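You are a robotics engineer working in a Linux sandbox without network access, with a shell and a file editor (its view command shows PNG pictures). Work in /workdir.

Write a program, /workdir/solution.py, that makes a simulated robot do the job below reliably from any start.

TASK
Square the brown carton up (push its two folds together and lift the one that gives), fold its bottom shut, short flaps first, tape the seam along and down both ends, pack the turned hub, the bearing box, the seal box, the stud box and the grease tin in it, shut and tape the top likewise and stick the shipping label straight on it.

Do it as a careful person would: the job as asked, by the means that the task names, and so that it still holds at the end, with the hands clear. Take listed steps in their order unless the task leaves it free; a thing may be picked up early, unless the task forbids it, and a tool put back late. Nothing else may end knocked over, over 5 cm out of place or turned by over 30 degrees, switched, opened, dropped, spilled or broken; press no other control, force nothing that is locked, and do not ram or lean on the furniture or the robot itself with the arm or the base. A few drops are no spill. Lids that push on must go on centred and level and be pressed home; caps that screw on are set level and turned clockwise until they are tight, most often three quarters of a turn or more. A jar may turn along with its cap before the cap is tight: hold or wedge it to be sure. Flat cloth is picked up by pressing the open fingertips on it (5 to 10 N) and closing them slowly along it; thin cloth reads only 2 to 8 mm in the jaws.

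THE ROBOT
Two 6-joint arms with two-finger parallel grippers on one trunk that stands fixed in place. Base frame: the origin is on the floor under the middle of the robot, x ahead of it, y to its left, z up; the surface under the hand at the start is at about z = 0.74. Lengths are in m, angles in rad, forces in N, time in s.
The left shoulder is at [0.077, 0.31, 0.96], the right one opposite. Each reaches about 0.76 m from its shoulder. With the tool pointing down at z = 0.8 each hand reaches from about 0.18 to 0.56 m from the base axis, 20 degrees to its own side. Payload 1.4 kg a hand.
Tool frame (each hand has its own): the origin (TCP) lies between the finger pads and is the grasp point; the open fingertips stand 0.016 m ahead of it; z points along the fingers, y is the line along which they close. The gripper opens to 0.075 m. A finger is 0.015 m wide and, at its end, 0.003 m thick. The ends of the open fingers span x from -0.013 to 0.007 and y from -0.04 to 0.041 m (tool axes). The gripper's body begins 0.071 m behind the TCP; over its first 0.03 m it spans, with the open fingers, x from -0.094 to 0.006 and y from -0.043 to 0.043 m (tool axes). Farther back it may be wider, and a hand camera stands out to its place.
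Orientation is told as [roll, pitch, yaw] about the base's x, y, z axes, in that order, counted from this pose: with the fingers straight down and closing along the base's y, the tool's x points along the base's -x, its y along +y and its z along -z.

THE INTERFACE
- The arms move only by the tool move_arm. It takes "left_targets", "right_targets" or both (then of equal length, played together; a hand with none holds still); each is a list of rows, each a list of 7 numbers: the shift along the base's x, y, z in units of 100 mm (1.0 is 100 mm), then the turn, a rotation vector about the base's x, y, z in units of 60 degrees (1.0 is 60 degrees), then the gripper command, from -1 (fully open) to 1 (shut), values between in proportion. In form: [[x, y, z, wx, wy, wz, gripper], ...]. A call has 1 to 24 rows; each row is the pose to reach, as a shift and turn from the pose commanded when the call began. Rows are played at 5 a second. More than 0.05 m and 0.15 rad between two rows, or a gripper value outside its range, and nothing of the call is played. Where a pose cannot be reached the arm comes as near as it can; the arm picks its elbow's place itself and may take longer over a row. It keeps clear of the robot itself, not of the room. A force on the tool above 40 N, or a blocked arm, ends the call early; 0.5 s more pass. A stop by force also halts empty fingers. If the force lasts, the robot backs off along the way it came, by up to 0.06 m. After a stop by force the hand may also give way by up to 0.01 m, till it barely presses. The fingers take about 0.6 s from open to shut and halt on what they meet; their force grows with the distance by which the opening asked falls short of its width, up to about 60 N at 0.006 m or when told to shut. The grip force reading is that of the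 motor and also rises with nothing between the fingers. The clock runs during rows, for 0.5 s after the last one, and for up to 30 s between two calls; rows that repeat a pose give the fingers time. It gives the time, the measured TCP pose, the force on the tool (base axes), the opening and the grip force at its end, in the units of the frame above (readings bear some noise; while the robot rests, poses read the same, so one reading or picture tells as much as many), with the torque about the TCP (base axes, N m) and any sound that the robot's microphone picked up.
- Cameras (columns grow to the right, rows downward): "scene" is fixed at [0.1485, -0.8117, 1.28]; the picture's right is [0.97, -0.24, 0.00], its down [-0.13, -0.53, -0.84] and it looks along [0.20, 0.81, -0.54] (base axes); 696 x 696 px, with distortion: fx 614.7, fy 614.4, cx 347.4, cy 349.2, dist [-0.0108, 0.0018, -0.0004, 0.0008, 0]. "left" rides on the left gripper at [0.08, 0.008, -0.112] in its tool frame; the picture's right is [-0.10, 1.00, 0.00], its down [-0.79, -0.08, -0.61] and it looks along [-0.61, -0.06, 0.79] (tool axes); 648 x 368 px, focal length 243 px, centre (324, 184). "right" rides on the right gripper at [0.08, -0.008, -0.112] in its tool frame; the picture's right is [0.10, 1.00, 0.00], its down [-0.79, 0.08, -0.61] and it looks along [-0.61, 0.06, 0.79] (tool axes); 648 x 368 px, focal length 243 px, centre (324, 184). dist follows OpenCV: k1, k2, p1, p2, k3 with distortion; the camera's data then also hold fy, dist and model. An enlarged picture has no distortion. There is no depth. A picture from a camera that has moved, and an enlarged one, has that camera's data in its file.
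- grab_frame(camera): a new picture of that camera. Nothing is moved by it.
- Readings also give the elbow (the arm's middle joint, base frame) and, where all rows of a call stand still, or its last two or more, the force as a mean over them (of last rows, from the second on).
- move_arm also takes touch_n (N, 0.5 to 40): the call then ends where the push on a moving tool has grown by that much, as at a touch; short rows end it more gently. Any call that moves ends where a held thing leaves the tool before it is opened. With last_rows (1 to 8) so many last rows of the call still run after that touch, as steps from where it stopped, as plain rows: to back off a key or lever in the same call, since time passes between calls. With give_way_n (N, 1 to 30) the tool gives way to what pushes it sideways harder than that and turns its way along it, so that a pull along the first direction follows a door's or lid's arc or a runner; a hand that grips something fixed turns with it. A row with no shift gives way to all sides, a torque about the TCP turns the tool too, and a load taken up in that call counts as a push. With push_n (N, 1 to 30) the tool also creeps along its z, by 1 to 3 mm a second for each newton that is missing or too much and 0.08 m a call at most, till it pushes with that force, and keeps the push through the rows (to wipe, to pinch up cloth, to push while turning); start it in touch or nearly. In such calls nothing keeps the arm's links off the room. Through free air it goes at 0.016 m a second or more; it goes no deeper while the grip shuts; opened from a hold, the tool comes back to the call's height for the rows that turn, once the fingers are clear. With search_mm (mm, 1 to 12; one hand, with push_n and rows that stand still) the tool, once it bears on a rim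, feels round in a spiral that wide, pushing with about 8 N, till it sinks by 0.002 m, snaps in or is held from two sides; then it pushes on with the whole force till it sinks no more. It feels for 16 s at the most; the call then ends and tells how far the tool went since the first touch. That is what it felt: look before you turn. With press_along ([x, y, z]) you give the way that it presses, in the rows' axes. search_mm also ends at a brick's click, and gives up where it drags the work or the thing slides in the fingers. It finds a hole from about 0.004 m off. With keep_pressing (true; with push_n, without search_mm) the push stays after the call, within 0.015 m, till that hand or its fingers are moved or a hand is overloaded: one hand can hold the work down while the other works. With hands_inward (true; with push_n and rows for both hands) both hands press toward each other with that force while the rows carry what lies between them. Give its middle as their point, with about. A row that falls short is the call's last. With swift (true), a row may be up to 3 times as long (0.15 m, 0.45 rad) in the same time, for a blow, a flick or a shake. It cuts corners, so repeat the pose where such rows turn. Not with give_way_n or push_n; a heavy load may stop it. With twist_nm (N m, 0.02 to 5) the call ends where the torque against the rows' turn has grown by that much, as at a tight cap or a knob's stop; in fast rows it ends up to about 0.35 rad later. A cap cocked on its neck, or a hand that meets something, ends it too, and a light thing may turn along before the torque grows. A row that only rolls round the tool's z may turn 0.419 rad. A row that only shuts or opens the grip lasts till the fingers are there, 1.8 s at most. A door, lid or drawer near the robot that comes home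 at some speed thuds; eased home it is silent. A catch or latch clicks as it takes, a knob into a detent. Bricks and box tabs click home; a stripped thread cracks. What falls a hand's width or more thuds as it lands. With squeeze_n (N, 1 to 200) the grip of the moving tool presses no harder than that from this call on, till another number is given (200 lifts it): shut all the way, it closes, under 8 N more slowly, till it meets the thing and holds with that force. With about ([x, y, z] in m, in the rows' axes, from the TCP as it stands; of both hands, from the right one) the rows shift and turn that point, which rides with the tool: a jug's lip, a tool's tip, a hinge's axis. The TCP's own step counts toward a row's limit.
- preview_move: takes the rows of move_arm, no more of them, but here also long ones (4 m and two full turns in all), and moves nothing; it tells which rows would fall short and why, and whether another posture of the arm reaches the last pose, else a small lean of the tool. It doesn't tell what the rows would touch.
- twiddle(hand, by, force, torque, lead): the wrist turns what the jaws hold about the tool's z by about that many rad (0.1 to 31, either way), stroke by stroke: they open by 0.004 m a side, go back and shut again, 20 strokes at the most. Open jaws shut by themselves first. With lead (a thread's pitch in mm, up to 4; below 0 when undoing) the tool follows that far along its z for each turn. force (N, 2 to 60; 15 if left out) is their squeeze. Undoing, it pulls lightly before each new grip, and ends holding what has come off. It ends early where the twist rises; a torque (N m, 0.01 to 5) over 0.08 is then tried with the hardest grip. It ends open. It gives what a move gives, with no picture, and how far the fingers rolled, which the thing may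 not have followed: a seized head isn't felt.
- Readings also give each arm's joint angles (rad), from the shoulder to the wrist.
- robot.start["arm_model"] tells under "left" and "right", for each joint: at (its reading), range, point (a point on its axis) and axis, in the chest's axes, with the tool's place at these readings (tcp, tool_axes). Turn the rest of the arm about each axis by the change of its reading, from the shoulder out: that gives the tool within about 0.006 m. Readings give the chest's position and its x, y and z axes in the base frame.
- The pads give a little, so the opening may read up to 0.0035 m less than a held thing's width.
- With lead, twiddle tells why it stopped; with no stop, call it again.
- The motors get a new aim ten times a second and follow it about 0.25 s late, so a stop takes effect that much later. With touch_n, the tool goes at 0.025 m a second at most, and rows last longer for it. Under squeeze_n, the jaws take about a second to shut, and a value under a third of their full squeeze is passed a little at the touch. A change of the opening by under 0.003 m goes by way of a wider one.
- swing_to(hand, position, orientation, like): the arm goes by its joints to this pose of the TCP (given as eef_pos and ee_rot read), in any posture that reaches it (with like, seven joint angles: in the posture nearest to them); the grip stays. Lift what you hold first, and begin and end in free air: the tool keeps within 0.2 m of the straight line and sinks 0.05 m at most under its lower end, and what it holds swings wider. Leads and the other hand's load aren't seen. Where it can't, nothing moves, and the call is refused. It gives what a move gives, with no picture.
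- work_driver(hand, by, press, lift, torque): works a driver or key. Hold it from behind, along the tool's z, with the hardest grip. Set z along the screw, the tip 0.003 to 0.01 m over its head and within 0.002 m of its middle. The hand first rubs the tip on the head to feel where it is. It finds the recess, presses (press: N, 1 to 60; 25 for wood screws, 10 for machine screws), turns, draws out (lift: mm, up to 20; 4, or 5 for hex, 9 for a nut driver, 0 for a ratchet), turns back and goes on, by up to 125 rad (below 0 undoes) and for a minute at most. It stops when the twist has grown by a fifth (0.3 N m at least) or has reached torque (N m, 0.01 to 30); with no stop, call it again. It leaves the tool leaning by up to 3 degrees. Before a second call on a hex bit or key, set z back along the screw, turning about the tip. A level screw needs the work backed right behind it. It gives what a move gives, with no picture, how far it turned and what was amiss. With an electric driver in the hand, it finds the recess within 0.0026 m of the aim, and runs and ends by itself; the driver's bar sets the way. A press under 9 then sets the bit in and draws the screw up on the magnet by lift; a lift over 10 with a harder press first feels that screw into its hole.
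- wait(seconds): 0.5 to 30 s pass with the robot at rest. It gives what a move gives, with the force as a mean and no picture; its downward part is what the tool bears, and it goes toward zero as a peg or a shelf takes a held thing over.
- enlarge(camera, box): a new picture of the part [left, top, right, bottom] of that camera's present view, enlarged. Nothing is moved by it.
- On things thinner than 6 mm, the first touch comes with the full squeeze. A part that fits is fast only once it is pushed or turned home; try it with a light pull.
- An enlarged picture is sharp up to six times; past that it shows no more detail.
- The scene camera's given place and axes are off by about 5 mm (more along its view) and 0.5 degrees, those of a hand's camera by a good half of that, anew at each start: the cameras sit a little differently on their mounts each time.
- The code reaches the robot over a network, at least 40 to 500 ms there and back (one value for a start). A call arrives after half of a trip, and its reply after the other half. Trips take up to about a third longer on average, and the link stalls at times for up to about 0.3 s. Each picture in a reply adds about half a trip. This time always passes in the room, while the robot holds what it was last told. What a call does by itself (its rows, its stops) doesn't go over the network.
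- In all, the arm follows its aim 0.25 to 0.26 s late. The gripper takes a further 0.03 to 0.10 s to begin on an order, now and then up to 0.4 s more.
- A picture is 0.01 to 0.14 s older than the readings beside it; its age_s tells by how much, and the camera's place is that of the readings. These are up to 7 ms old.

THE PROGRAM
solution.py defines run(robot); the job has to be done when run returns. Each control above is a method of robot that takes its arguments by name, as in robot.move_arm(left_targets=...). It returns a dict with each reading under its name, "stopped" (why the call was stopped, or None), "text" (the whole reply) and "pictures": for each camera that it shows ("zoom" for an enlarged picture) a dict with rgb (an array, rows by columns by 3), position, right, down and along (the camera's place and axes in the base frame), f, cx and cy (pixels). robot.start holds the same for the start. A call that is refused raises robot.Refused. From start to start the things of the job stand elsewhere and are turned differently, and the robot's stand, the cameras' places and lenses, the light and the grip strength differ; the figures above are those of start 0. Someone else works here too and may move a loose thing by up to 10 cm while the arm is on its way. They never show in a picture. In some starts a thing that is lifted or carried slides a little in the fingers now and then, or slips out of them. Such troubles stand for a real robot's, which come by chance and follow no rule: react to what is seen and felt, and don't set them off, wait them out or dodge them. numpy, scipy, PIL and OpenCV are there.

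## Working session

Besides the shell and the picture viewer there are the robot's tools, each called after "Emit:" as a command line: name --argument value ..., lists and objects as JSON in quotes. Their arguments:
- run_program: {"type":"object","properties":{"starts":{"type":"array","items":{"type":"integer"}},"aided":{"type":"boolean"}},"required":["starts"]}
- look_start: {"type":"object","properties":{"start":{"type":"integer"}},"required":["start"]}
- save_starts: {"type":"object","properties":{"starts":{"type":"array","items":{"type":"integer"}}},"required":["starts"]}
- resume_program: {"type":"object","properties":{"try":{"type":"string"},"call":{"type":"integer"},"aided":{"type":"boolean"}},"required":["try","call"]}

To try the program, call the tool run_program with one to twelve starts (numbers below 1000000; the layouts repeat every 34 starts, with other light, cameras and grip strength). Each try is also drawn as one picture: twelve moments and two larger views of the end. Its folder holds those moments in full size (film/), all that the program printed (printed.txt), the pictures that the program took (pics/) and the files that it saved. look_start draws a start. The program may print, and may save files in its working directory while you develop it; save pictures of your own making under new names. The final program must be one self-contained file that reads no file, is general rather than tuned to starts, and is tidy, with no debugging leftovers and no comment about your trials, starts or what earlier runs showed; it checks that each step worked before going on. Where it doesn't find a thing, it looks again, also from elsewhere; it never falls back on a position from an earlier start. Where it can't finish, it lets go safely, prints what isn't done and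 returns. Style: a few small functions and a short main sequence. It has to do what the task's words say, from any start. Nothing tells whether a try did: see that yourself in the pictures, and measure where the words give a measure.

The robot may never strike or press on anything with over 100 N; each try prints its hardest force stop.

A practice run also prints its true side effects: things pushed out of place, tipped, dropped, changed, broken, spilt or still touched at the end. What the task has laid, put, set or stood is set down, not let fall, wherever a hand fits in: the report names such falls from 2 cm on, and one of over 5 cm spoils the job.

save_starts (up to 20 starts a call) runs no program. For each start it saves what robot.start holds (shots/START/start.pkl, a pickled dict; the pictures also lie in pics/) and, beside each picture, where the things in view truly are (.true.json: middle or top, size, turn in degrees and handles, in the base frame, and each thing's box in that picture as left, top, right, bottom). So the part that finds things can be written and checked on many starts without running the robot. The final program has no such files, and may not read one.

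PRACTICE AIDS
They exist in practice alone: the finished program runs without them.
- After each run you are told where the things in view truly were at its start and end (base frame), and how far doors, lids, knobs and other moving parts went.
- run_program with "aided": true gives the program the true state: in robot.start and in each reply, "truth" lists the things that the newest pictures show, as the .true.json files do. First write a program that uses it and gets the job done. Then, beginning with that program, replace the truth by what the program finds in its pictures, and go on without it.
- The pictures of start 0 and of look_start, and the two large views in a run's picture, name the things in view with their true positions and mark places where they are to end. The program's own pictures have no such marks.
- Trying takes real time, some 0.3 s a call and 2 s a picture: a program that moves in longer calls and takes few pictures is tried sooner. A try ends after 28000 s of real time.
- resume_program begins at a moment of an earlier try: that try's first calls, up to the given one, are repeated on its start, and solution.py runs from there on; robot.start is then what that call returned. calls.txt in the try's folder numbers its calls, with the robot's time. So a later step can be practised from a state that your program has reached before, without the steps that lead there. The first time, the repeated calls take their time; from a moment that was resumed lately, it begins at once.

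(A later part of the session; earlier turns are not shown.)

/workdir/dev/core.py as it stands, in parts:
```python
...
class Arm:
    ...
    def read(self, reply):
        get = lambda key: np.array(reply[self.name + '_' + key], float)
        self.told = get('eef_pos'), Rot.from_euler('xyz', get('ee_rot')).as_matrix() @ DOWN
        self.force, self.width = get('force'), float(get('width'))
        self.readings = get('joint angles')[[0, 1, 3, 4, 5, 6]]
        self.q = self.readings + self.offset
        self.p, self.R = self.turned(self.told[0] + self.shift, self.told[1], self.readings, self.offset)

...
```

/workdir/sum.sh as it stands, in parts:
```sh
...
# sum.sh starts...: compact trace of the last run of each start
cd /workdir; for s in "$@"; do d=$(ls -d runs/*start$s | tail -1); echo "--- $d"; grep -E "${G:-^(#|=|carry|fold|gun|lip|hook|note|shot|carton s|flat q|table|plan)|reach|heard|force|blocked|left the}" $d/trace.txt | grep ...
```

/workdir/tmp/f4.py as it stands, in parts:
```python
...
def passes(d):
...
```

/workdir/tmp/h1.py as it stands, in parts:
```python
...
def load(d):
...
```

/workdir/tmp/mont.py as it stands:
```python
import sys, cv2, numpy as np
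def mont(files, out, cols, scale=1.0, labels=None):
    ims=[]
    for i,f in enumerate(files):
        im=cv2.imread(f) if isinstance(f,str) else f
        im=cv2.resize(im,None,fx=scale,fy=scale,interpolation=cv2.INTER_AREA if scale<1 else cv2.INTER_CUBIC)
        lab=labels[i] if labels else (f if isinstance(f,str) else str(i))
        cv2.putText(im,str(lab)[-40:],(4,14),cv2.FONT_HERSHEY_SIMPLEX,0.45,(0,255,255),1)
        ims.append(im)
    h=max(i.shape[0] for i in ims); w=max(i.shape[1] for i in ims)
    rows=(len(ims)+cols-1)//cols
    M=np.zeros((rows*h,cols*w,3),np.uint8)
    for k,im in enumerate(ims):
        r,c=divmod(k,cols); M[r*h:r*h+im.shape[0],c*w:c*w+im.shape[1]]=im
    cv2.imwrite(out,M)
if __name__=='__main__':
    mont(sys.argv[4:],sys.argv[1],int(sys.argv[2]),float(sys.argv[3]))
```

View /workdir/tmp/a.png

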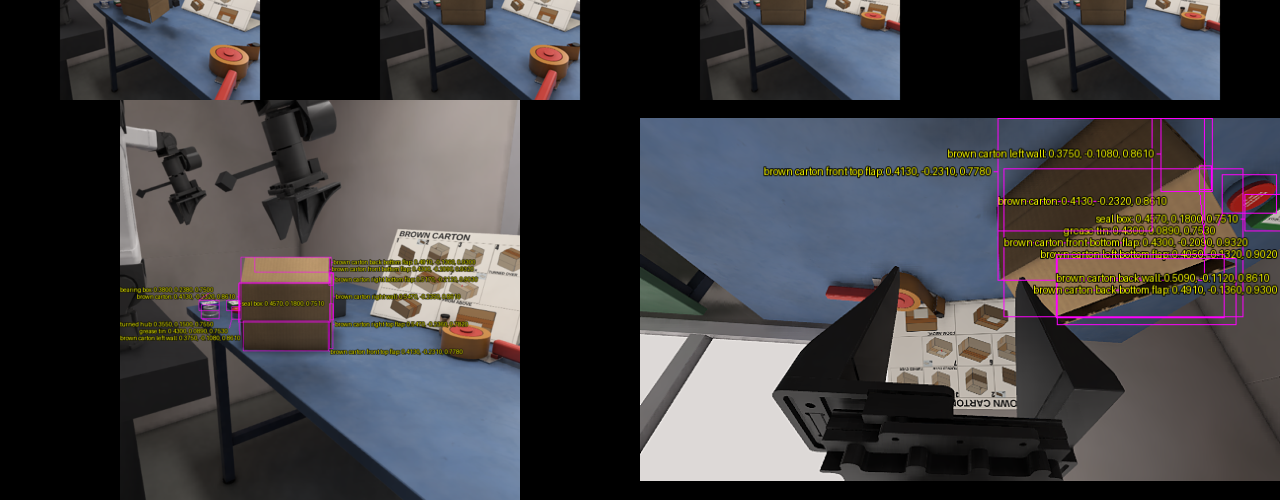

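```bash
cd /workdir && for s in 193; do echo "--- $s"; grep -E "^(table|plan|# ship)" runs/064_start$s/trace.txt | head -3; sed -n '/===== pack/,$p' runs/064_start$s/trace.txt | grep -E '^(=====|note|plan|move|carry|# |grip [a-r]|grip se|grip st|grip t|down|shot [0-9]+_r)|leant|left the|reach|blocked|force|meet' | sed -E 's/hand out of reach, approached as far as the arm can//; s/np.float64//g; s/ (bbf|fbf|lbf|rbf)=90//g' | cut -c1-130 | head -70; done; sed -n '/===== short2/,$p' runs/064_start175/trace.txt | grep -E '^(=====|note|##|shot)' | sed -E 's/ (bbf|fbf|lbf|rbf)=90//g' | cut -c1-110 | head -30;  sed -n '/===== pack/,$p' runs/064_start175/trace.txt | grep -E '^(down|shot [0-9]+_r)'
```

```text
--- 193
# shipping 0.590,0.061,-91 err 6,4,0
table [ 0.27 -0.95] [0.75 0.46]
plan 0.43,-0.17,-80 e0.07 | 0.41,-0.17,-75 e0.06 | 0.46,-0.18,-42 e0.06 |
===== pack t=901.60 cpu 57 23:19:47
move left turned hub 52 -0.18
move right turned hub 52 0.1
# turned h 0.509,0.192,-7 err 4,4,-0
R t996 at 517,193,807 e -3,-6,12 d -1,-1,-1 F -3,-4,2 w66.6 c17/2  the right wrist leant on something, up to 8 N:
note pack the turned hub the right wrist leant on something, up to 8 N
R t1000 at 497,182,839 e 6,2,-66 d 0,0,0 F 1,0,0 w66.2 c65/1  right :row 4 (row 4: the arm would meet the other arm; short by 0.00
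R t1010 at 497,180,842 e 146,635,-194 d 10,-34,43 F 0,-1,0 w74.6 c673/54  right :row 1 (row 1: the arm would meet the other arm; s
carry [(0, 55, 0), (90.43222008300526, 60, -45)] 0.14
move left turned hub 52 -0.48
move right turned hub 52 0.1
# turned h 0.509,0.192,-8 err 4,4,0
note pack the turned hub the right hand is held up
R t1181 at 494,184,833 e -1,-3,-42 d -1,1,0 F 0,0,-1 w66.9 c42/2  right :row 8 (row 8: the arm would meet the other arm; short by 
carry [(0, 55, 0), (87.59991656691325, 60, -45)] 0.08
move left turned hub 52 -0.48
move right turned hub 52 0.1
# turned h 0.509,0.193,-7 err 4,5,0
grip turned hub 0.0
note pack the turned hub the turned hub is not in the hand
R t1306 at 498,189,833 e 0,-2,-41 d -1,0,0 F 0,0,0 w0.0 c40/2  right :row 9 (row 9: the arm would meet the other arm; short by 0.0
carry [(0, 55, 0), (85.72548366149466, 60, -45)] 0.08
move left turned hub 52 -0.18
move right turned hub 52 0.1
# turned h 0.497,0.192,-7 err 4,4,-0
grip turned hub 0.037
R t1426 at 507,193,852 e 177,525,-163 d 1,-1,-8 F 3,5,-1 w37.0 c579/10  right :row 1 (row 1: the arm would meet the other arm; sho
down [ 1.35  -0.028 -3.731]
# turned h 0.313,-0.339,-7 err 1,3,0
note spread the short flaps the carton has been moved
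carry [(0, 55, 30), (92.16669747208763, 50, -90)] 0.12
carry [(0, 55, 0), (91.76165443316972, 50, -45)] 0.15
# turned h 0.314,-0.341,-7 err 2,1,0
grip turned hub 0.039
down [0.647 0.113 4.939]
shot 904_right (array([ -3., -24.,  21.]), 5)
# bearing  0.314,0.045,27 err 5,-8,-1
grip bearing box 0.0553
down [ 0.668 -0.522 -0.859]
shot 947_right (array([57.,  9., 18.]), 1)
move left seal box 0 0.1
# seal box 0.394,0.208,-6 err 0,7,-0
grip seal box 0.05
down [-0.152 -0.732  1.072]
# seal box 0.316,0.038,-37 err -3,3,0
# seal box 0.320,0.040,56 err 1,5,3
grip seal box 0.0502
down [ 0.668 -0.322  0.857]
shot 996_right (array([-66.,   4.,  19.]), 1)
move left stud box 0 0.1
# stud box 0.442,0.125,26 err -2,4,0
note pack the stud box the stud box has been moved
move left stud box 0 0.1
# stud box 0.436,0.111,116 err -8,-10,0
note pack the stud box the left hand is held up
move left stud box 20 0.1
# stud box 0.448,0.127,26 err 3,6,-0
note pack the stud box the stud box has been moved
move left stud box 20 0.1
# stud box 0.443,0.126,26 err -2,5,-0
grip stud box 0.0417
down [ 1.06  -1.153  1.256]
# stud box 0.342,0.056,52 err 0,-1,-0
# stud box 0.340,0.066,53 err -2,9,1
grip stud box 0.0418
down [ 8.786  1.99  15.194]
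shot 1071_right (array([ 1., 27., 30.]), 23)
move left grease tin 0 0.1
# grease t 0.472,0.330,-7 err -2,10,0
grip grease tin 0.0483
===== short2 t=1623.90 cpu 84 23:31:54
## 116 0.452,-0.187,-75 w92 [  0 -48  -3 -41] err 3,-5,0 ltf=-42 lw=88 rtf=-46
shot 117 max ltf=113 lw=88 rtf=143
## 117 0.452,-0.188,-75 w92 [ 0 87 -3 90] err 5,-6,0 ltf=67 lw=88 rtf=86
===== long2 t=1656.50 cpu 85 23:32:25
## 118 0.453,-0.187,-75 w92 [ 1 86 -5 90] err 4,-5,0 ltf=67 lw=88 rtf=86
shot 119 down ltf=67 lw=88 rtf=86
## 119 0.460,-0.205,-43 w92 [-2 42 -2 64] err 6,-6,1 ltf=67 lw=88 rtf=86
## 120 0.461,-0.204,-43 w91 [-2 42 -2 64] err 5,-5,1 ltf=67 rtf=86
note 0 4 r0.059
note 0 6 r0.060
note fold the long flaps stopped in row 3 (left hand): the arm was blocked; the commanded pose is now the meas
## 121 0.459,-0.210,-47 w92 [-2 82 -3 93] err 5,-6,0 ltf=67 lw=88 rtf=86
## 121 0.459,-0.210,-47 w92 [-2 82 -4 93] err 5,-5,0 ltf=67 lw=88 rtf=86
note 0 4 r0.052
note 1 6 r0.053
note 3 8 r0.054
note fold the long flaps stopped in row 3 (left hand): the arm was blocked; the commanded pose is now the meas
## 123 0.454,-0.216,-48 w92 [-1 83 -3 99] err 4,-6,0 ltf=67 lw=88 rtf=86
## 124 0.454,-0.216,-47 w92 [-1 83 -3 99] err 4,-6,1 ltf=67 lw=88 rtf=86
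note 0 4 r0.052
note 0 6 r0.053
note fold the long flaps stopped in row 3 (left hand): the arm was blocked (hand on something outside); the co
## 125 0.451,-0.222,-48 w92 [ 0 87 -3 72] err 4,-6,0 ltf=67 lw=88 rtf=86
## 125 0.451,-0.222,-48 w92 [ 1 87 -2 72] err 4,-5,-0 ltf=67 lw=88 rtf=86
shot 126 down ltf=67 lw=88 rtf=86
## 127 0.460,-0.206,-44 w90 [ 3 82 -1 72] err 5,-6,0 ltf=67 lw=88 rtf=86
## 127 0.462,-0.206,-43 w90 [ 3 82  0 72] err 5,-5,1 ltf=67 lw=88 rtf=86
note 0 4 r0.051
note 1 6 r0.053
down [ 0.315  1.209 -2.026]
shot 969_right (array([  1., -33.,  19.]), 0)
down [ 0.417 -0.127  0.827]
down [-1.756  1.539 -0.618]
shot 1019_right (array([63., -0., 17.]), 0)
down [0.152 0.365 0.894]
down [ 0.742 -1.588 -0.521]
shot 1063_right (array([-60.,   1.,  18.]), 0)
down [ 0.966 -0.747  1.054]
down [ 2.692 -1.089 12.566]
shot 1115_right (array([ 1., 30., 29.]), 20)
down [1.135 0.048 0.082]
down [ 0.228 -0.583  8.153]
shot 1160_right (array([-28.,  26.,  48.]), 17)
```

```bash
cd /workdir && cat tmp/f4.py; python3 tmp/f4.py '064_*' 13 27 | cut -c1-260
```

```text
import glob,re,sys,numpy as np
def passes(d):
    t=open(d+'/trace.txt').read(); out=[]; cur=[]; inh=''; car=''
    for l in t.split('\n'):
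        if l.startswith('gun in hand') and not cur: inh=l[12:]
        if l.startswith('## ') and not cur: car=l.split()[2]+' '+' '.join(l.split('err')[1].split()[:1]) if 'err' in l else ''
        m=re.match(r'gun \[(.*?)\] \[(.*?)\] ?(.*)',l)
        if m: cur.append((np.array(m[1].split(),float),np.array(m[2].split(),float),m[3]))
        if l.startswith('note tape [') and cur: out.append([cur,inh,car,[]]); cur=[]
        if l.startswith('note tape [') and out and len(out[-1][3])<3: out[-1][3].append(np.array(l[11:-1].split(),float))
    return out
if __name__=='__main__':
  a,b=int(sys.argv[2]),int(sys.argv[3])
  for d in sorted(glob.glob('runs/'+sys.argv[1])):
    for cur,inh,car,res in passes(d):
        if len(cur)<26: continue
        r=' '.join(''.join('#' if x>3 else '.' for x in v) for v in res)
        print(d[5:].replace('_start','/'),r,car,'|',' '.join('%d,%d,%d/%d,%d%s'%(*p,f[0],f[2],''.join(w.strip()[0] for w in s.split(',') if w)) for p,f,s in cur[a:b]))
064/171 #####...## ### ... 0.468,-0.154,-39 3,5,-0 | -90,-1,12/1,3r -97,0,12/1,1r -107,10,23/0,-4 -127,0,14/2,-4 -130,4,-1/1,-3 -126,0,-13/0,-3 -118,-2,-15/-4,-4 -115,-1,-14/-8,-4 -116,2,-25/-7,-2 -116,2,-37/-6,-2 -115,2,-44/-6,-4 -116,1,-57/-5,-4s -120,6,-50/
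064/171 #######.## ### ... 0.469,-0.153,-39 3,4,-0 | -90,0,13/2,4r -97,0,13/2,3r -107,9,22/-1,-4 -130,3,14/1,-6 -131,3,0/1,-2 -125,-1,-13/0,-4 -118,0,-13/-2,-3 -116,-1,-12/-7,-4 -116,1,-26/-7,-3 -116,1,-37/-6,-2 -115,2,-48/-8,-6 -116,3,-56/-5,-4s -119,8,-49/-5
064/171 ########## ### ... 0.475,-0.151,-39 3,3,1 | -89,0,13/1,5 -98,0,13/1,3r -106,10,22/0,-3 -129,-1,10/0,-4 -130,3,0/0,-3 -126,0,-12/0,-4 -118,-2,-11/-4,-4 -116,0,-12/-7,-4 -116,2,-27/-8,-3 -116,2,-37/-7,-2 -115,2,-46/-8,-3 -116,2,-58/-6,-2s -119,8,-49/-5,-
064/171 ########## ### #.. 0.481,-0.148,-40 3,4,-0 | -91,-1,13/1,4 -98,0,13/1,1r -103,11,25/0,-3 -128,1,11/2,-4 -131,3,-1/0,-2 -127,0,-13/0,-4 -118,-1,-14/-3,-3r -116,0,-12/-8,-4 -116,0,-25/-7,-3 -116,0,-37/-6,-3 -116,2,-44/-6,-3 -116,2,-59/-5,-3s -119,7,-50/-
064/175 ########## ### ... 0.446,-0.189,-36 2,-1,0 | -90,0,11/1,4r -98,-1,11/3,2r -102,5,18/0,-4 -129,2,11/0,-3 -129,2,-1/0,-3 -125,-1,-13/0,-4 -121,0,-14/-5,-4 -119,-1,-14/-8,-3 -120,2,-28/-7,-2 -120,1,-39/-8,-2 -118,-1,-48/-8,-5 -117,2,-55/-4,-3s -118,6,-50/
064/175 ########## ### ... 0.469,-0.197,-40 -1,-1,-0 | -90,1,10/1,3 -99,0,10/2,2 -104,7,19/2,-4 -128,-1,8/0,-5 -129,3,-1/0,-4 -126,0,-12/0,-3 -118,-4,-13/-4,-4 -117,-2,-14/-9,-3 -117,2,-27/-6,-2 -118,3,-38/-7,-2 -116,3,-47/-9,-2 -115,-1,-56/-4,-4s -117,4,-50/-
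064/175 ########## ### ... 0.475,-0.194,-41 0,-1,0 | -90,1,10/1,4s -100,1,10/2,3 -102,6,20/1,-4 -128,1,11/1,-4 -128,1,-2/0,-3 -126,0,-12/0,-3 -119,1,-12/-4,-2 -117,-1,-15/-5,-4 -118,1,-27/-7,-3 -118,2,-37/-7,-2 -117,2,-47/-8,-5 -116,0,-57/-6,-5 -118,4,-51/-6,-
064/175 ########## ### ### 0.479,-0.192,-41 0,-1,-0 | -90,0,10/0,3 -100,0,10/2,1r -102,5,18/0,-5 -127,1,12/-1,-2 -131,3,-3/0,-3 -125,0,-14/0,-3 -118,-1,-13/-4,-4r -116,-1,-14/-8,-4 -117,1,-27/-6,-3r -117,2,-37/-6,-3 -116,2,-47/-6,-5 -114,-2,-56/-5,-4s -117,4,-
064/181 ########## ### ### 0.465,-0.152,-38 4,-3,1 | -90,1,9/1,2r -100,0,8/1,1r -101,11,24/2,-5 -127,2,13/1,-4 -130,3,0/0,-3 -126,0,-13/0,-3 -119,-1,-13/-5,-4r -117,-1,-12/-7,-3 -117,-1,-26/-6,-3r -118,1,-38/-8,-4 -116,4,-46/-8,-4r -118,4,-57/-5,-6s -122,5,-53
064/181 ########## ### ### 0.457,-0.161,-41 4,-8,1 | -91,0,5/2,2r -100,0,5/0,3r -102,10,19/0,-5 -130,3,13/1,-2 -130,3,0/1,-4 -126,2,-12/-2,-3 -123,3,-14/-4,-4r -122,3,-13/-9,-4 -122,2,-27/-7,-2r -122,1,-37/-8,-2 -121,1,-49/-8,-4r -122,3,-54/-5,-6srs -126,3,-50
064/183 ########## ### ### 0.461,-0.167,-40 1,-1,-0 | -89,1,11/2,1 -100,0,11/1,2r -102,7,20/1,-4 -129,0,12/2,-4 -130,2,-2/-1,-3 -125,0,-13/-1,-3 -118,0,-12/-3,-4r -116,0,-13/-9,-3 -116,0,-27/-7,-3r -116,1,-38/-7,-2 -115,0,-48/-6,-6r -114,1,-59/-3,-4s -117,6,-5
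064/185 ########## ### ... 0.460,-0.173,-38 -1,5,-0 | -91,2,15/0,3 -100,2,15/1,3r -100,-2,18/1,-5 -127,-2,11/1,-5 -130,1,-2/0,-4 -126,0,-12/0,-3 -120,-3,-15/-5,-3 -108,-12,-14/-6,-3 -109,0,-19/-7,-3 -109,1,-35/-10,-3 -108,1,-51/-8,-4 -106,1,-63/-3,-6 -108,6,-5
064/185 ########## ### ### 0.470,-0.180,-36 -1,4,-0 | -90,2,16/2,2 -108,4,10/-2,0s -96,0,20/1,-5 -125,0,15/2,-4 -128,2,-1/1,-4 -124,-1,-13/0,-3 -101,-15,-7/-1,-5 -99,-10,-14/-6,-5 -99,-2,-28/-4,-1 -99,0,-38/-5,-3 -98,2,-47/-6,-5 -96,3,-59/-2,-5 -99,14,-48/-2,-
064/189 ########## ### #.. 0.466,-0.179,-36 5,-3,0 | -89,1,12/1,2r -100,1,12/1,2r -102,6,21/0,-4 -128,1,14/0,-3 -129,2,-2/-1,-3 -126,0,-12/0,-3 -121,4,-14/-2,-4r -119,2,-13/-8,-4 -120,1,-26/-7,-2 -119,1,-38/-6,-3 -119,0,-47/-7,-5 -119,1,-55/-5,-4s -121,9,-48/-
064/189 ########## ### #.. 0.471,-0.176,-36 5,-3,-0 | -90,1,11/0,4r -99,0,11/2,2r -102,7,20/0,-5 -129,4,14/0,-3 -129,2,-2/0,-3 -125,-1,-13/0,-3 -120,2,-14/-5,-6r -118,1,-13/-8,-3 -119,1,-27/-6,-3 -119,0,-37/-5,-1 -118,1,-46/-7,-6 -118,2,-55/-5,-5s -121,8,-49/-
064/189 ########## ### #.. 0.476,-0.174,-37 4,-3,-1 | -92,1,12/1,2r -99,1,12/1,3r -102,7,24/0,-3 -129,1,12/1,-4 -128,1,-2/-1,-2 -126,0,-14/0,-2 -121,2,-14/-4,-2r -119,1,-13/-7,-6 -119,1,-25/-7,-4 -119,1,-38/-7,-2 -118,1,-45/-7,-4 -118,2,-56/-5,-5s -121,7,-49/-
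064/189 ########## ### #.. 0.480,-0.173,-37 3,-3,-1 | -91,0,11/0,4r -99,1,11/2,2r -103,6,20/1,-3 -129,3,14/1,-6 -128,1,-3/0,-4 -125,-1,-13/0,-4 -121,3,-15/-5,-4r -120,1,-14/-7,-5 -120,2,-26/-5,-1 -120,1,-38/-6,-1 -119,0,-45/-8,-5 -120,2,-56/-4,-5s -122,7,-49/-
064/190 ########## ### ### 0.463,-0.160,-42 6,-3,0 | -89,1,9/1,3r -98,0,9/1,1 -103,10,23/0,-5r -129,2,12/2,-4 -130,2,-1/0,-5 -128,2,-12/-1,-4 -125,5,-13/-5,-4r -122,4,-13/-8,-2 -123,3,-27/-7,-3r -123,2,-36/-8,-2 -122,1,-46/-7,-2r -123,-1,-56/-7,-3s -126,4,-50/
064/193 ########## ### ### 0.473,-0.174,-40 1,3,-1 | -91,3,15/0,4r -101,3,14/1,4 -102,5,21/0,-5 -128,-1,9/0,-3 -131,2,-1/0,-3 -125,-1,-13/0,-3 -110,-9,-10/-2,-3r -108,-6,-14/-6,-3r -109,-1,-26/-6,-4 -109,2,-37/-6,-3 -108,4,-47/-5,-3 -107,4,-59/-4,-4s -111,9,-5
```

```bash
cd /workdir && grep -E "^shot|gun in hand" runs/064_start171/trace.txt | sed -n '6,16p'; grep -E "^shot.*finish" runs/064_start18[19]/trace.txt; f=$(grep -m1 "finish" runs/064_start171/trace.txt | cut -d' ' -f2); ls runs/064_start171/pics/*.png | awk -F/ -v f=$f '{split($4,a,"_"); if (a[1]>f-50 && a[1]<=f) print $4}' | tr '\n' ' '
```

```text
shot 241 max lbf=152 lw=88 rbf=148
shot 258 down lbf=91 lw=87 rbf=89
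shot 286 folded bbf=90 fbf=90 ftf=5 lbf=91 lw=92 rbf=90
gun in hand q0.51 [4.158 0.072 0.568] [ 0.633 -5.237  2.321] err [ 1. -4.  5.]
gun in hand q0.58 [2.063 0.814 4.014] [-1.2    1.082 -0.799] err [ 4. -2.  3.]
shot 340 half bbf=90 fbf=90 lbf=91 lw=87 rbf=90
shot 354 steady bbf=90 fbf=90 lbf=91 lw=87 rbf=90
shot 363 finish bbf=90 fbf=90 lbf=91 lw=87 rbf=90
gun in hand q0.53 [-0.445 -1.615 -2.071] [ 0.415 -0.395  0.636] err [ 4. -4.  7.]
shot 400_right
gun in hand q0.57 [ 3.647 -1.355  0.511] [-0.119 -5.48   1.834] err [ 2. -6.  5.]
runs/064_start181/trace.txt:shot 334 finish bbf=90 fbf=90 lbf=91 lw=88 rbf=90
runs/064_start181/trace.txt:shot 813 finish bbf=90 btf=90 ftf=90 ltf=90 lw=89 rtf=90
runs/064_start189/trace.txt:shot 417 finish bbf=90 fbf=90 lbf=91 lw=87 rbf=90
runs/064_start189/trace.txt:shot 525 finish bbf=90 fbf=90 lbf=91 lw=87 rbf=90
runs/064_start189/trace.txt:shot 631 finish bbf=90 fbf=90 lbf=91 lw=87 rbf=90
runs/064_start189/trace.txt:shot 736 finish bbf=90 fbf=90 lbf=91 lw=87 rbf=90
319_zoom.png 320_left.png 321_right.png 323_zoom.png 324_left.png 325_right.png 340_zoom.png 354_zoom.png 363_zoom.png 
```

```bash
cd /workdir && python3 tmp/mont.py tmp/a.png 3 0.75 runs/064_start171/pics/{323_zoom,340_zoom,363_zoom}.png runs/064_start189/pics/417_zoom.png runs/064_start181/pics/{334,813}_zoom.png
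```

```text
(no output)
```

View /workdir/tmp/a.png

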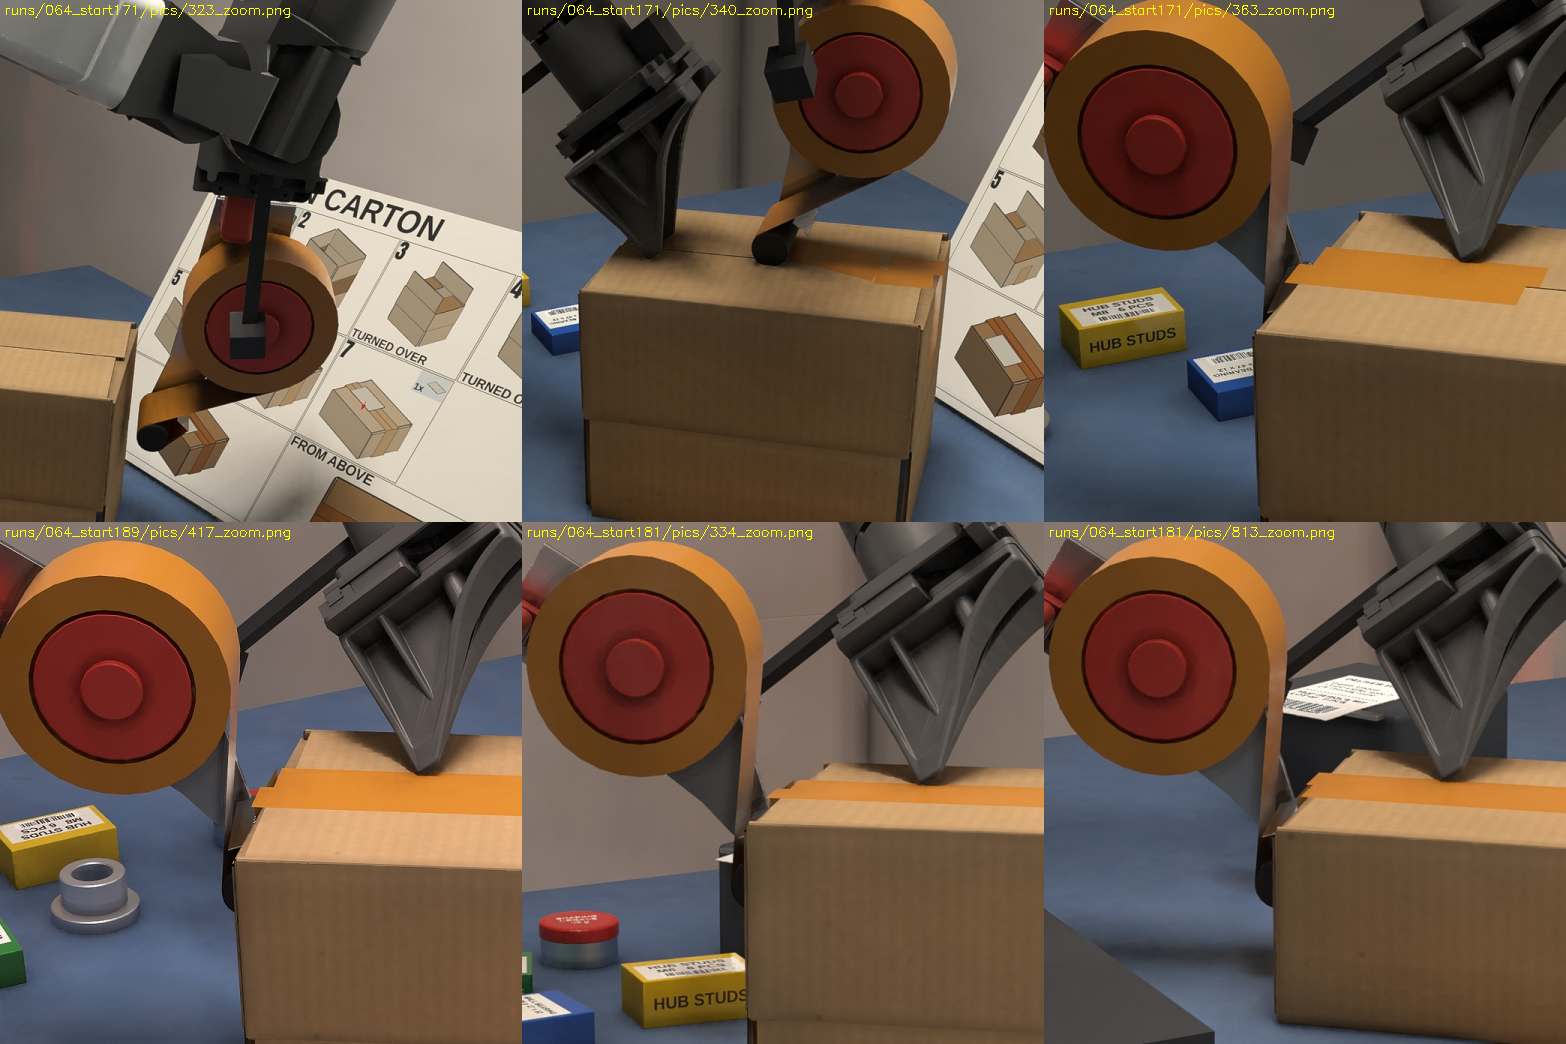

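```bash
cd /workdir && cat > tmp/f5.py <<'E'
import pickle,glob,re,sys,numpy as np
sys.path.insert(0,'tmp')
from f4 import passes
def records(d):
    out={}; f=open(d+'/views.pkl','rb')
    while True:
        try: r=pickle.load(f); out[r[0]]=r
        except EOFError: return out
for d in sorted(glob.glob('runs/'+sys.argv[1])):
    t=open(d+'/trace.txt').read(); R=records(d); P=[p for p in passes(d) if len(p[0])>=26]
    shots={k:[x for x in re.findall(r'^shot (\d+) %s'%k,t,re.M)] for k in ('half','steady','finish')}
    hands=re.findall(r'^gun in hand q(\S+) \[.*?\] \[(.*?)\]',t,re.M)
    for i,p in enumerate(P):
        out=[]
        for k in shots:
            if i>=len(shots[k]): continue
            n=shots[k][i]; key=[x for x in R if x.startswith(n) and x.endswith('zoom')]
            key=[x for x in key if len(x.split('_')[0])==(3 if i<3 or d[-3:]!='175' else 4)] or key
            T=R[key[0]][-1]; g=T.get('red tape gun'); c=T.get('brown carton')
            if not g or not c: out.append(k+' -'); continue
            v=np.array(g['centre'])-g['handles'][0]; y=np.radians(c['yaw']); a=np.array([np.cos(y),np.sin(y),0]); a*=np.sign(a[0]); n_=np.cross([0,0,1],a)
            out.append('%s tilt %d yaw %d lat %.1f dip %.0f'%(k,g['tilt'],(g['yaw']-c['yaw']+90)%180-90,np.degrees(np.arcsin(v@n_/np.linalg.norm(v))),np.degrees(np.arctan2(-v[2],v@a))+10.2))
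        r=' '.join(''.join('#' if x>3 else '.' for x in v) for v in p[3])
        print(d[-3:],r,' | '.join(out))
E
python3 tmp/f5.py '064_*'; grep -h "gun in hand" runs/064_start{171,181,189}/trace.txt | cut -c12-100 | head -24
```

```text
171 #####...## ### ... half tilt 94 yaw 42 lat 3.2 dip 85 | steady tilt 91 yaw 5 lat 5.3 dip 24 | finish tilt 93 yaw 7 lat 5.1 dip 32
171 #######.## ### ... half tilt 94 yaw 46 lat 3.7 dip 86 | steady tilt 92 yaw 6 lat 5.0 dip 25 | finish tilt 94 yaw 7 lat 5.6 dip 33
171 ########## ### ... half tilt 94 yaw 43 lat 3.4 dip 86 | steady tilt 91 yaw 6 lat 5.5 dip 24 | finish tilt 93 yaw 8 lat 6.2 dip 33
171 ########## ### #.. half tilt 93 yaw 30 lat 2.5 dip 85 | steady tilt 90 yaw 4 lat 4.1 dip 24 | finish tilt 93 yaw 5 lat 4.4 dip 32
175 ########## ### ... half tilt 96 yaw 43 lat 5.5 dip 83 | steady tilt 91 yaw 7 lat 7.1 dip 23 | finish tilt 93 yaw 10 lat 8.3 dip 31
175 ########## ### ... half tilt 96 yaw 52 lat 5.9 dip 85 | steady tilt 91 yaw 7 lat 6.8 dip 24 | finish tilt 94 yaw 10 lat 8.5 dip 31
175 ########## ### ... half tilt 97 yaw 52 lat 6.6 dip 84 | steady tilt 92 yaw 8 lat 7.3 dip 24 | finish tilt 94 yaw 11 lat 9.5 dip 31
175 ########## ### ### half tilt 93 yaw 29 lat 2.3 dip 85 | steady tilt 91 yaw 4 lat 3.4 dip 24 | finish tilt 91 yaw 5 lat 4.3 dip 31
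181 ########## ### ### half tilt 92 yaw 16 lat 1.3 dip 84 | steady tilt 91 yaw 4 lat 3.2 dip 24 | finish tilt 93 yaw 5 lat 3.4 dip 32
181 ########## ### ### half tilt 92 yaw 18 lat 2.1 dip 82 | steady tilt 91 yaw 5 lat 4.8 dip 23 | finish tilt 93 yaw 8 lat 6.2 dip 33
183 ########## ### ### half tilt 89 yaw -10 lat -1.4 dip 84 | steady tilt 90 yaw -1 lat -1.4 dip 24 | finish tilt 91 yaw 0 lat -0.4 dip 32
185 ########## ### ... half tilt 93 yaw 18 lat 2.4 dip 81 | steady tilt 90 yaw 4 lat 3.4 dip 22 | finish tilt 91 yaw 3 lat 2.5 dip 27
185 ########## ### ### half tilt 95 yaw 41 lat 4.4 dip 85 | steady tilt 90 yaw 5 lat 4.9 dip 24 | finish tilt 89 yaw 3 lat 3.4 dip 29
189 ########## ### #.. half tilt 93 yaw 35 lat 3.6 dip 85 | steady tilt 91 yaw 5 lat 5.1 dip 25 | finish tilt 93 yaw 8 lat 6.3 dip 33
189 ########## ### #.. half tilt 93 yaw 34 lat 3.6 dip 85 | steady tilt 91 yaw 5 lat 5.1 dip 25 | finish tilt 93 yaw 7 lat 5.8 dip 32
189 ########## ### #.. half tilt 92 yaw 24 lat 2.3 dip 85 | steady tilt 90 yaw 4 lat 3.7 dip 25 | finish tilt 92 yaw 6 lat 5.8 dip 32
189 ########## ### #.. half tilt 93 yaw 31 lat 3.1 dip 84 | steady tilt 91 yaw 4 lat 4.1 dip 25 | finish tilt 92 yaw 6 lat 6.0 dip 33
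190 ########## ### ### half tilt 93 yaw 25 lat 3.0 dip 83 | steady tilt 91 yaw 5 lat 4.3 dip 22 | finish tilt 94 yaw 8 lat 6.2 dip 33
193 ########## ### ### half tilt 93 yaw 35 lat 2.4 dip 86 | steady tilt 90 yaw 4 lat 4.0 dip 25 | finish tilt 91 yaw 4 lat 3.4 dip 31
 q0.51 [4.158 0.072 0.568] [ 0.633 -5.237  2.321] err [ 1. -4.  5.]
 q0.58 [2.063 0.814 4.014] [-1.2    1.082 -0.799] err [ 4. -2.  3.]
 q0.53 [-0.445 -1.615 -2.071] [ 0.415 -0.395  0.636] err [ 4. -4.  7.]
 q0.57 [ 3.647 -1.355  0.511] [-0.119 -5.48   1.834] err [ 2. -6.  5.]
 q0.56 [1.568 0.865 4.514] [-0.701  1.615  0.248] err [ 3. -1.  3.]
 q0.52 [ 1.241 -1.248 -2.594] [ 0.604 -0.513  0.453] err [ 3. -5.  5.]
 q0.53 [ 4.539 -1.263 -0.333] [ 0.61  -5.254  1.776] err [ 1. -7.  5.]
 q0.56 [1.389 1.364 3.809] [-1.074  1.433  0.077] err [ 3. -2.  3.]
 q0.52 [-0.34  -1.058 -2.313] [ 0.483 -0.925  0.326] err [ 4. -4.  5.]
 q0.54 [ 3.461 -1.112  0.537] [ 0.602 -6.196  1.652] err [ 1. -6.  7.]
 q0.56 [0.832 1.051 5.208] [-0.727  2.862  0.261] err [ 3. -2.  4.]
 q0.55 [-0.139 -0.053 -2.214] [ 0.048 -1.653 -1.558] err [ 3. -4.  7.]
 q0.61 [1.944 0.75  3.07 ] [-0.312 -3.672  0.15 ] err [ 0. -6.  6.]
 q0.60 [-0.256 -4.413  2.245] [-0.408  1.383  0.797] err [-1. -5.  2.]
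 q0.59 [-0.473  4.754 -1.343] [ 0.084 -1.445 -0.903] err [ 0. -7.  6.]
 q0.59 [1.931 0.635 1.651] [ 0.045 -3.976  0.302] err [ 0. -7.  6.]
 q0.59 [-1.208 -1.717  1.754] [-0.724  0.817 -1.18 ] err [ 0. -6.  2.]
 q0.59 [ 1.283  1.458 -0.367] [ 0.088 -0.673  0.622] err [ 1. -6.  6.]
 q0.57 [ 3.248 -0.424  3.42 ] [ 0.223 -3.109  1.605] err [-4. -4.  5.]
 q0.58 [-1.178  0.927  1.729] [ 0.081  0.037 -0.297] err [ 1. -7.  2.]
 q0.52 [ 2.008 -1.048 -0.591] [-0.104  0.032  0.618] err [-2. -4.  5.]
 q0.58 [ 2.844 -0.551  3.651] [ 0.382 -2.998  1.546] err [-5. -5.  4.]
 q0.61 [-0.413  0.907  2.706] [-0.236 -0.324 -0.254] err [ 0. -7.  2.]
 q0.54 [ 1.012 -0.996 -0.951] [0.016 0.351 0.615] err [-2. -4.  5.]
```

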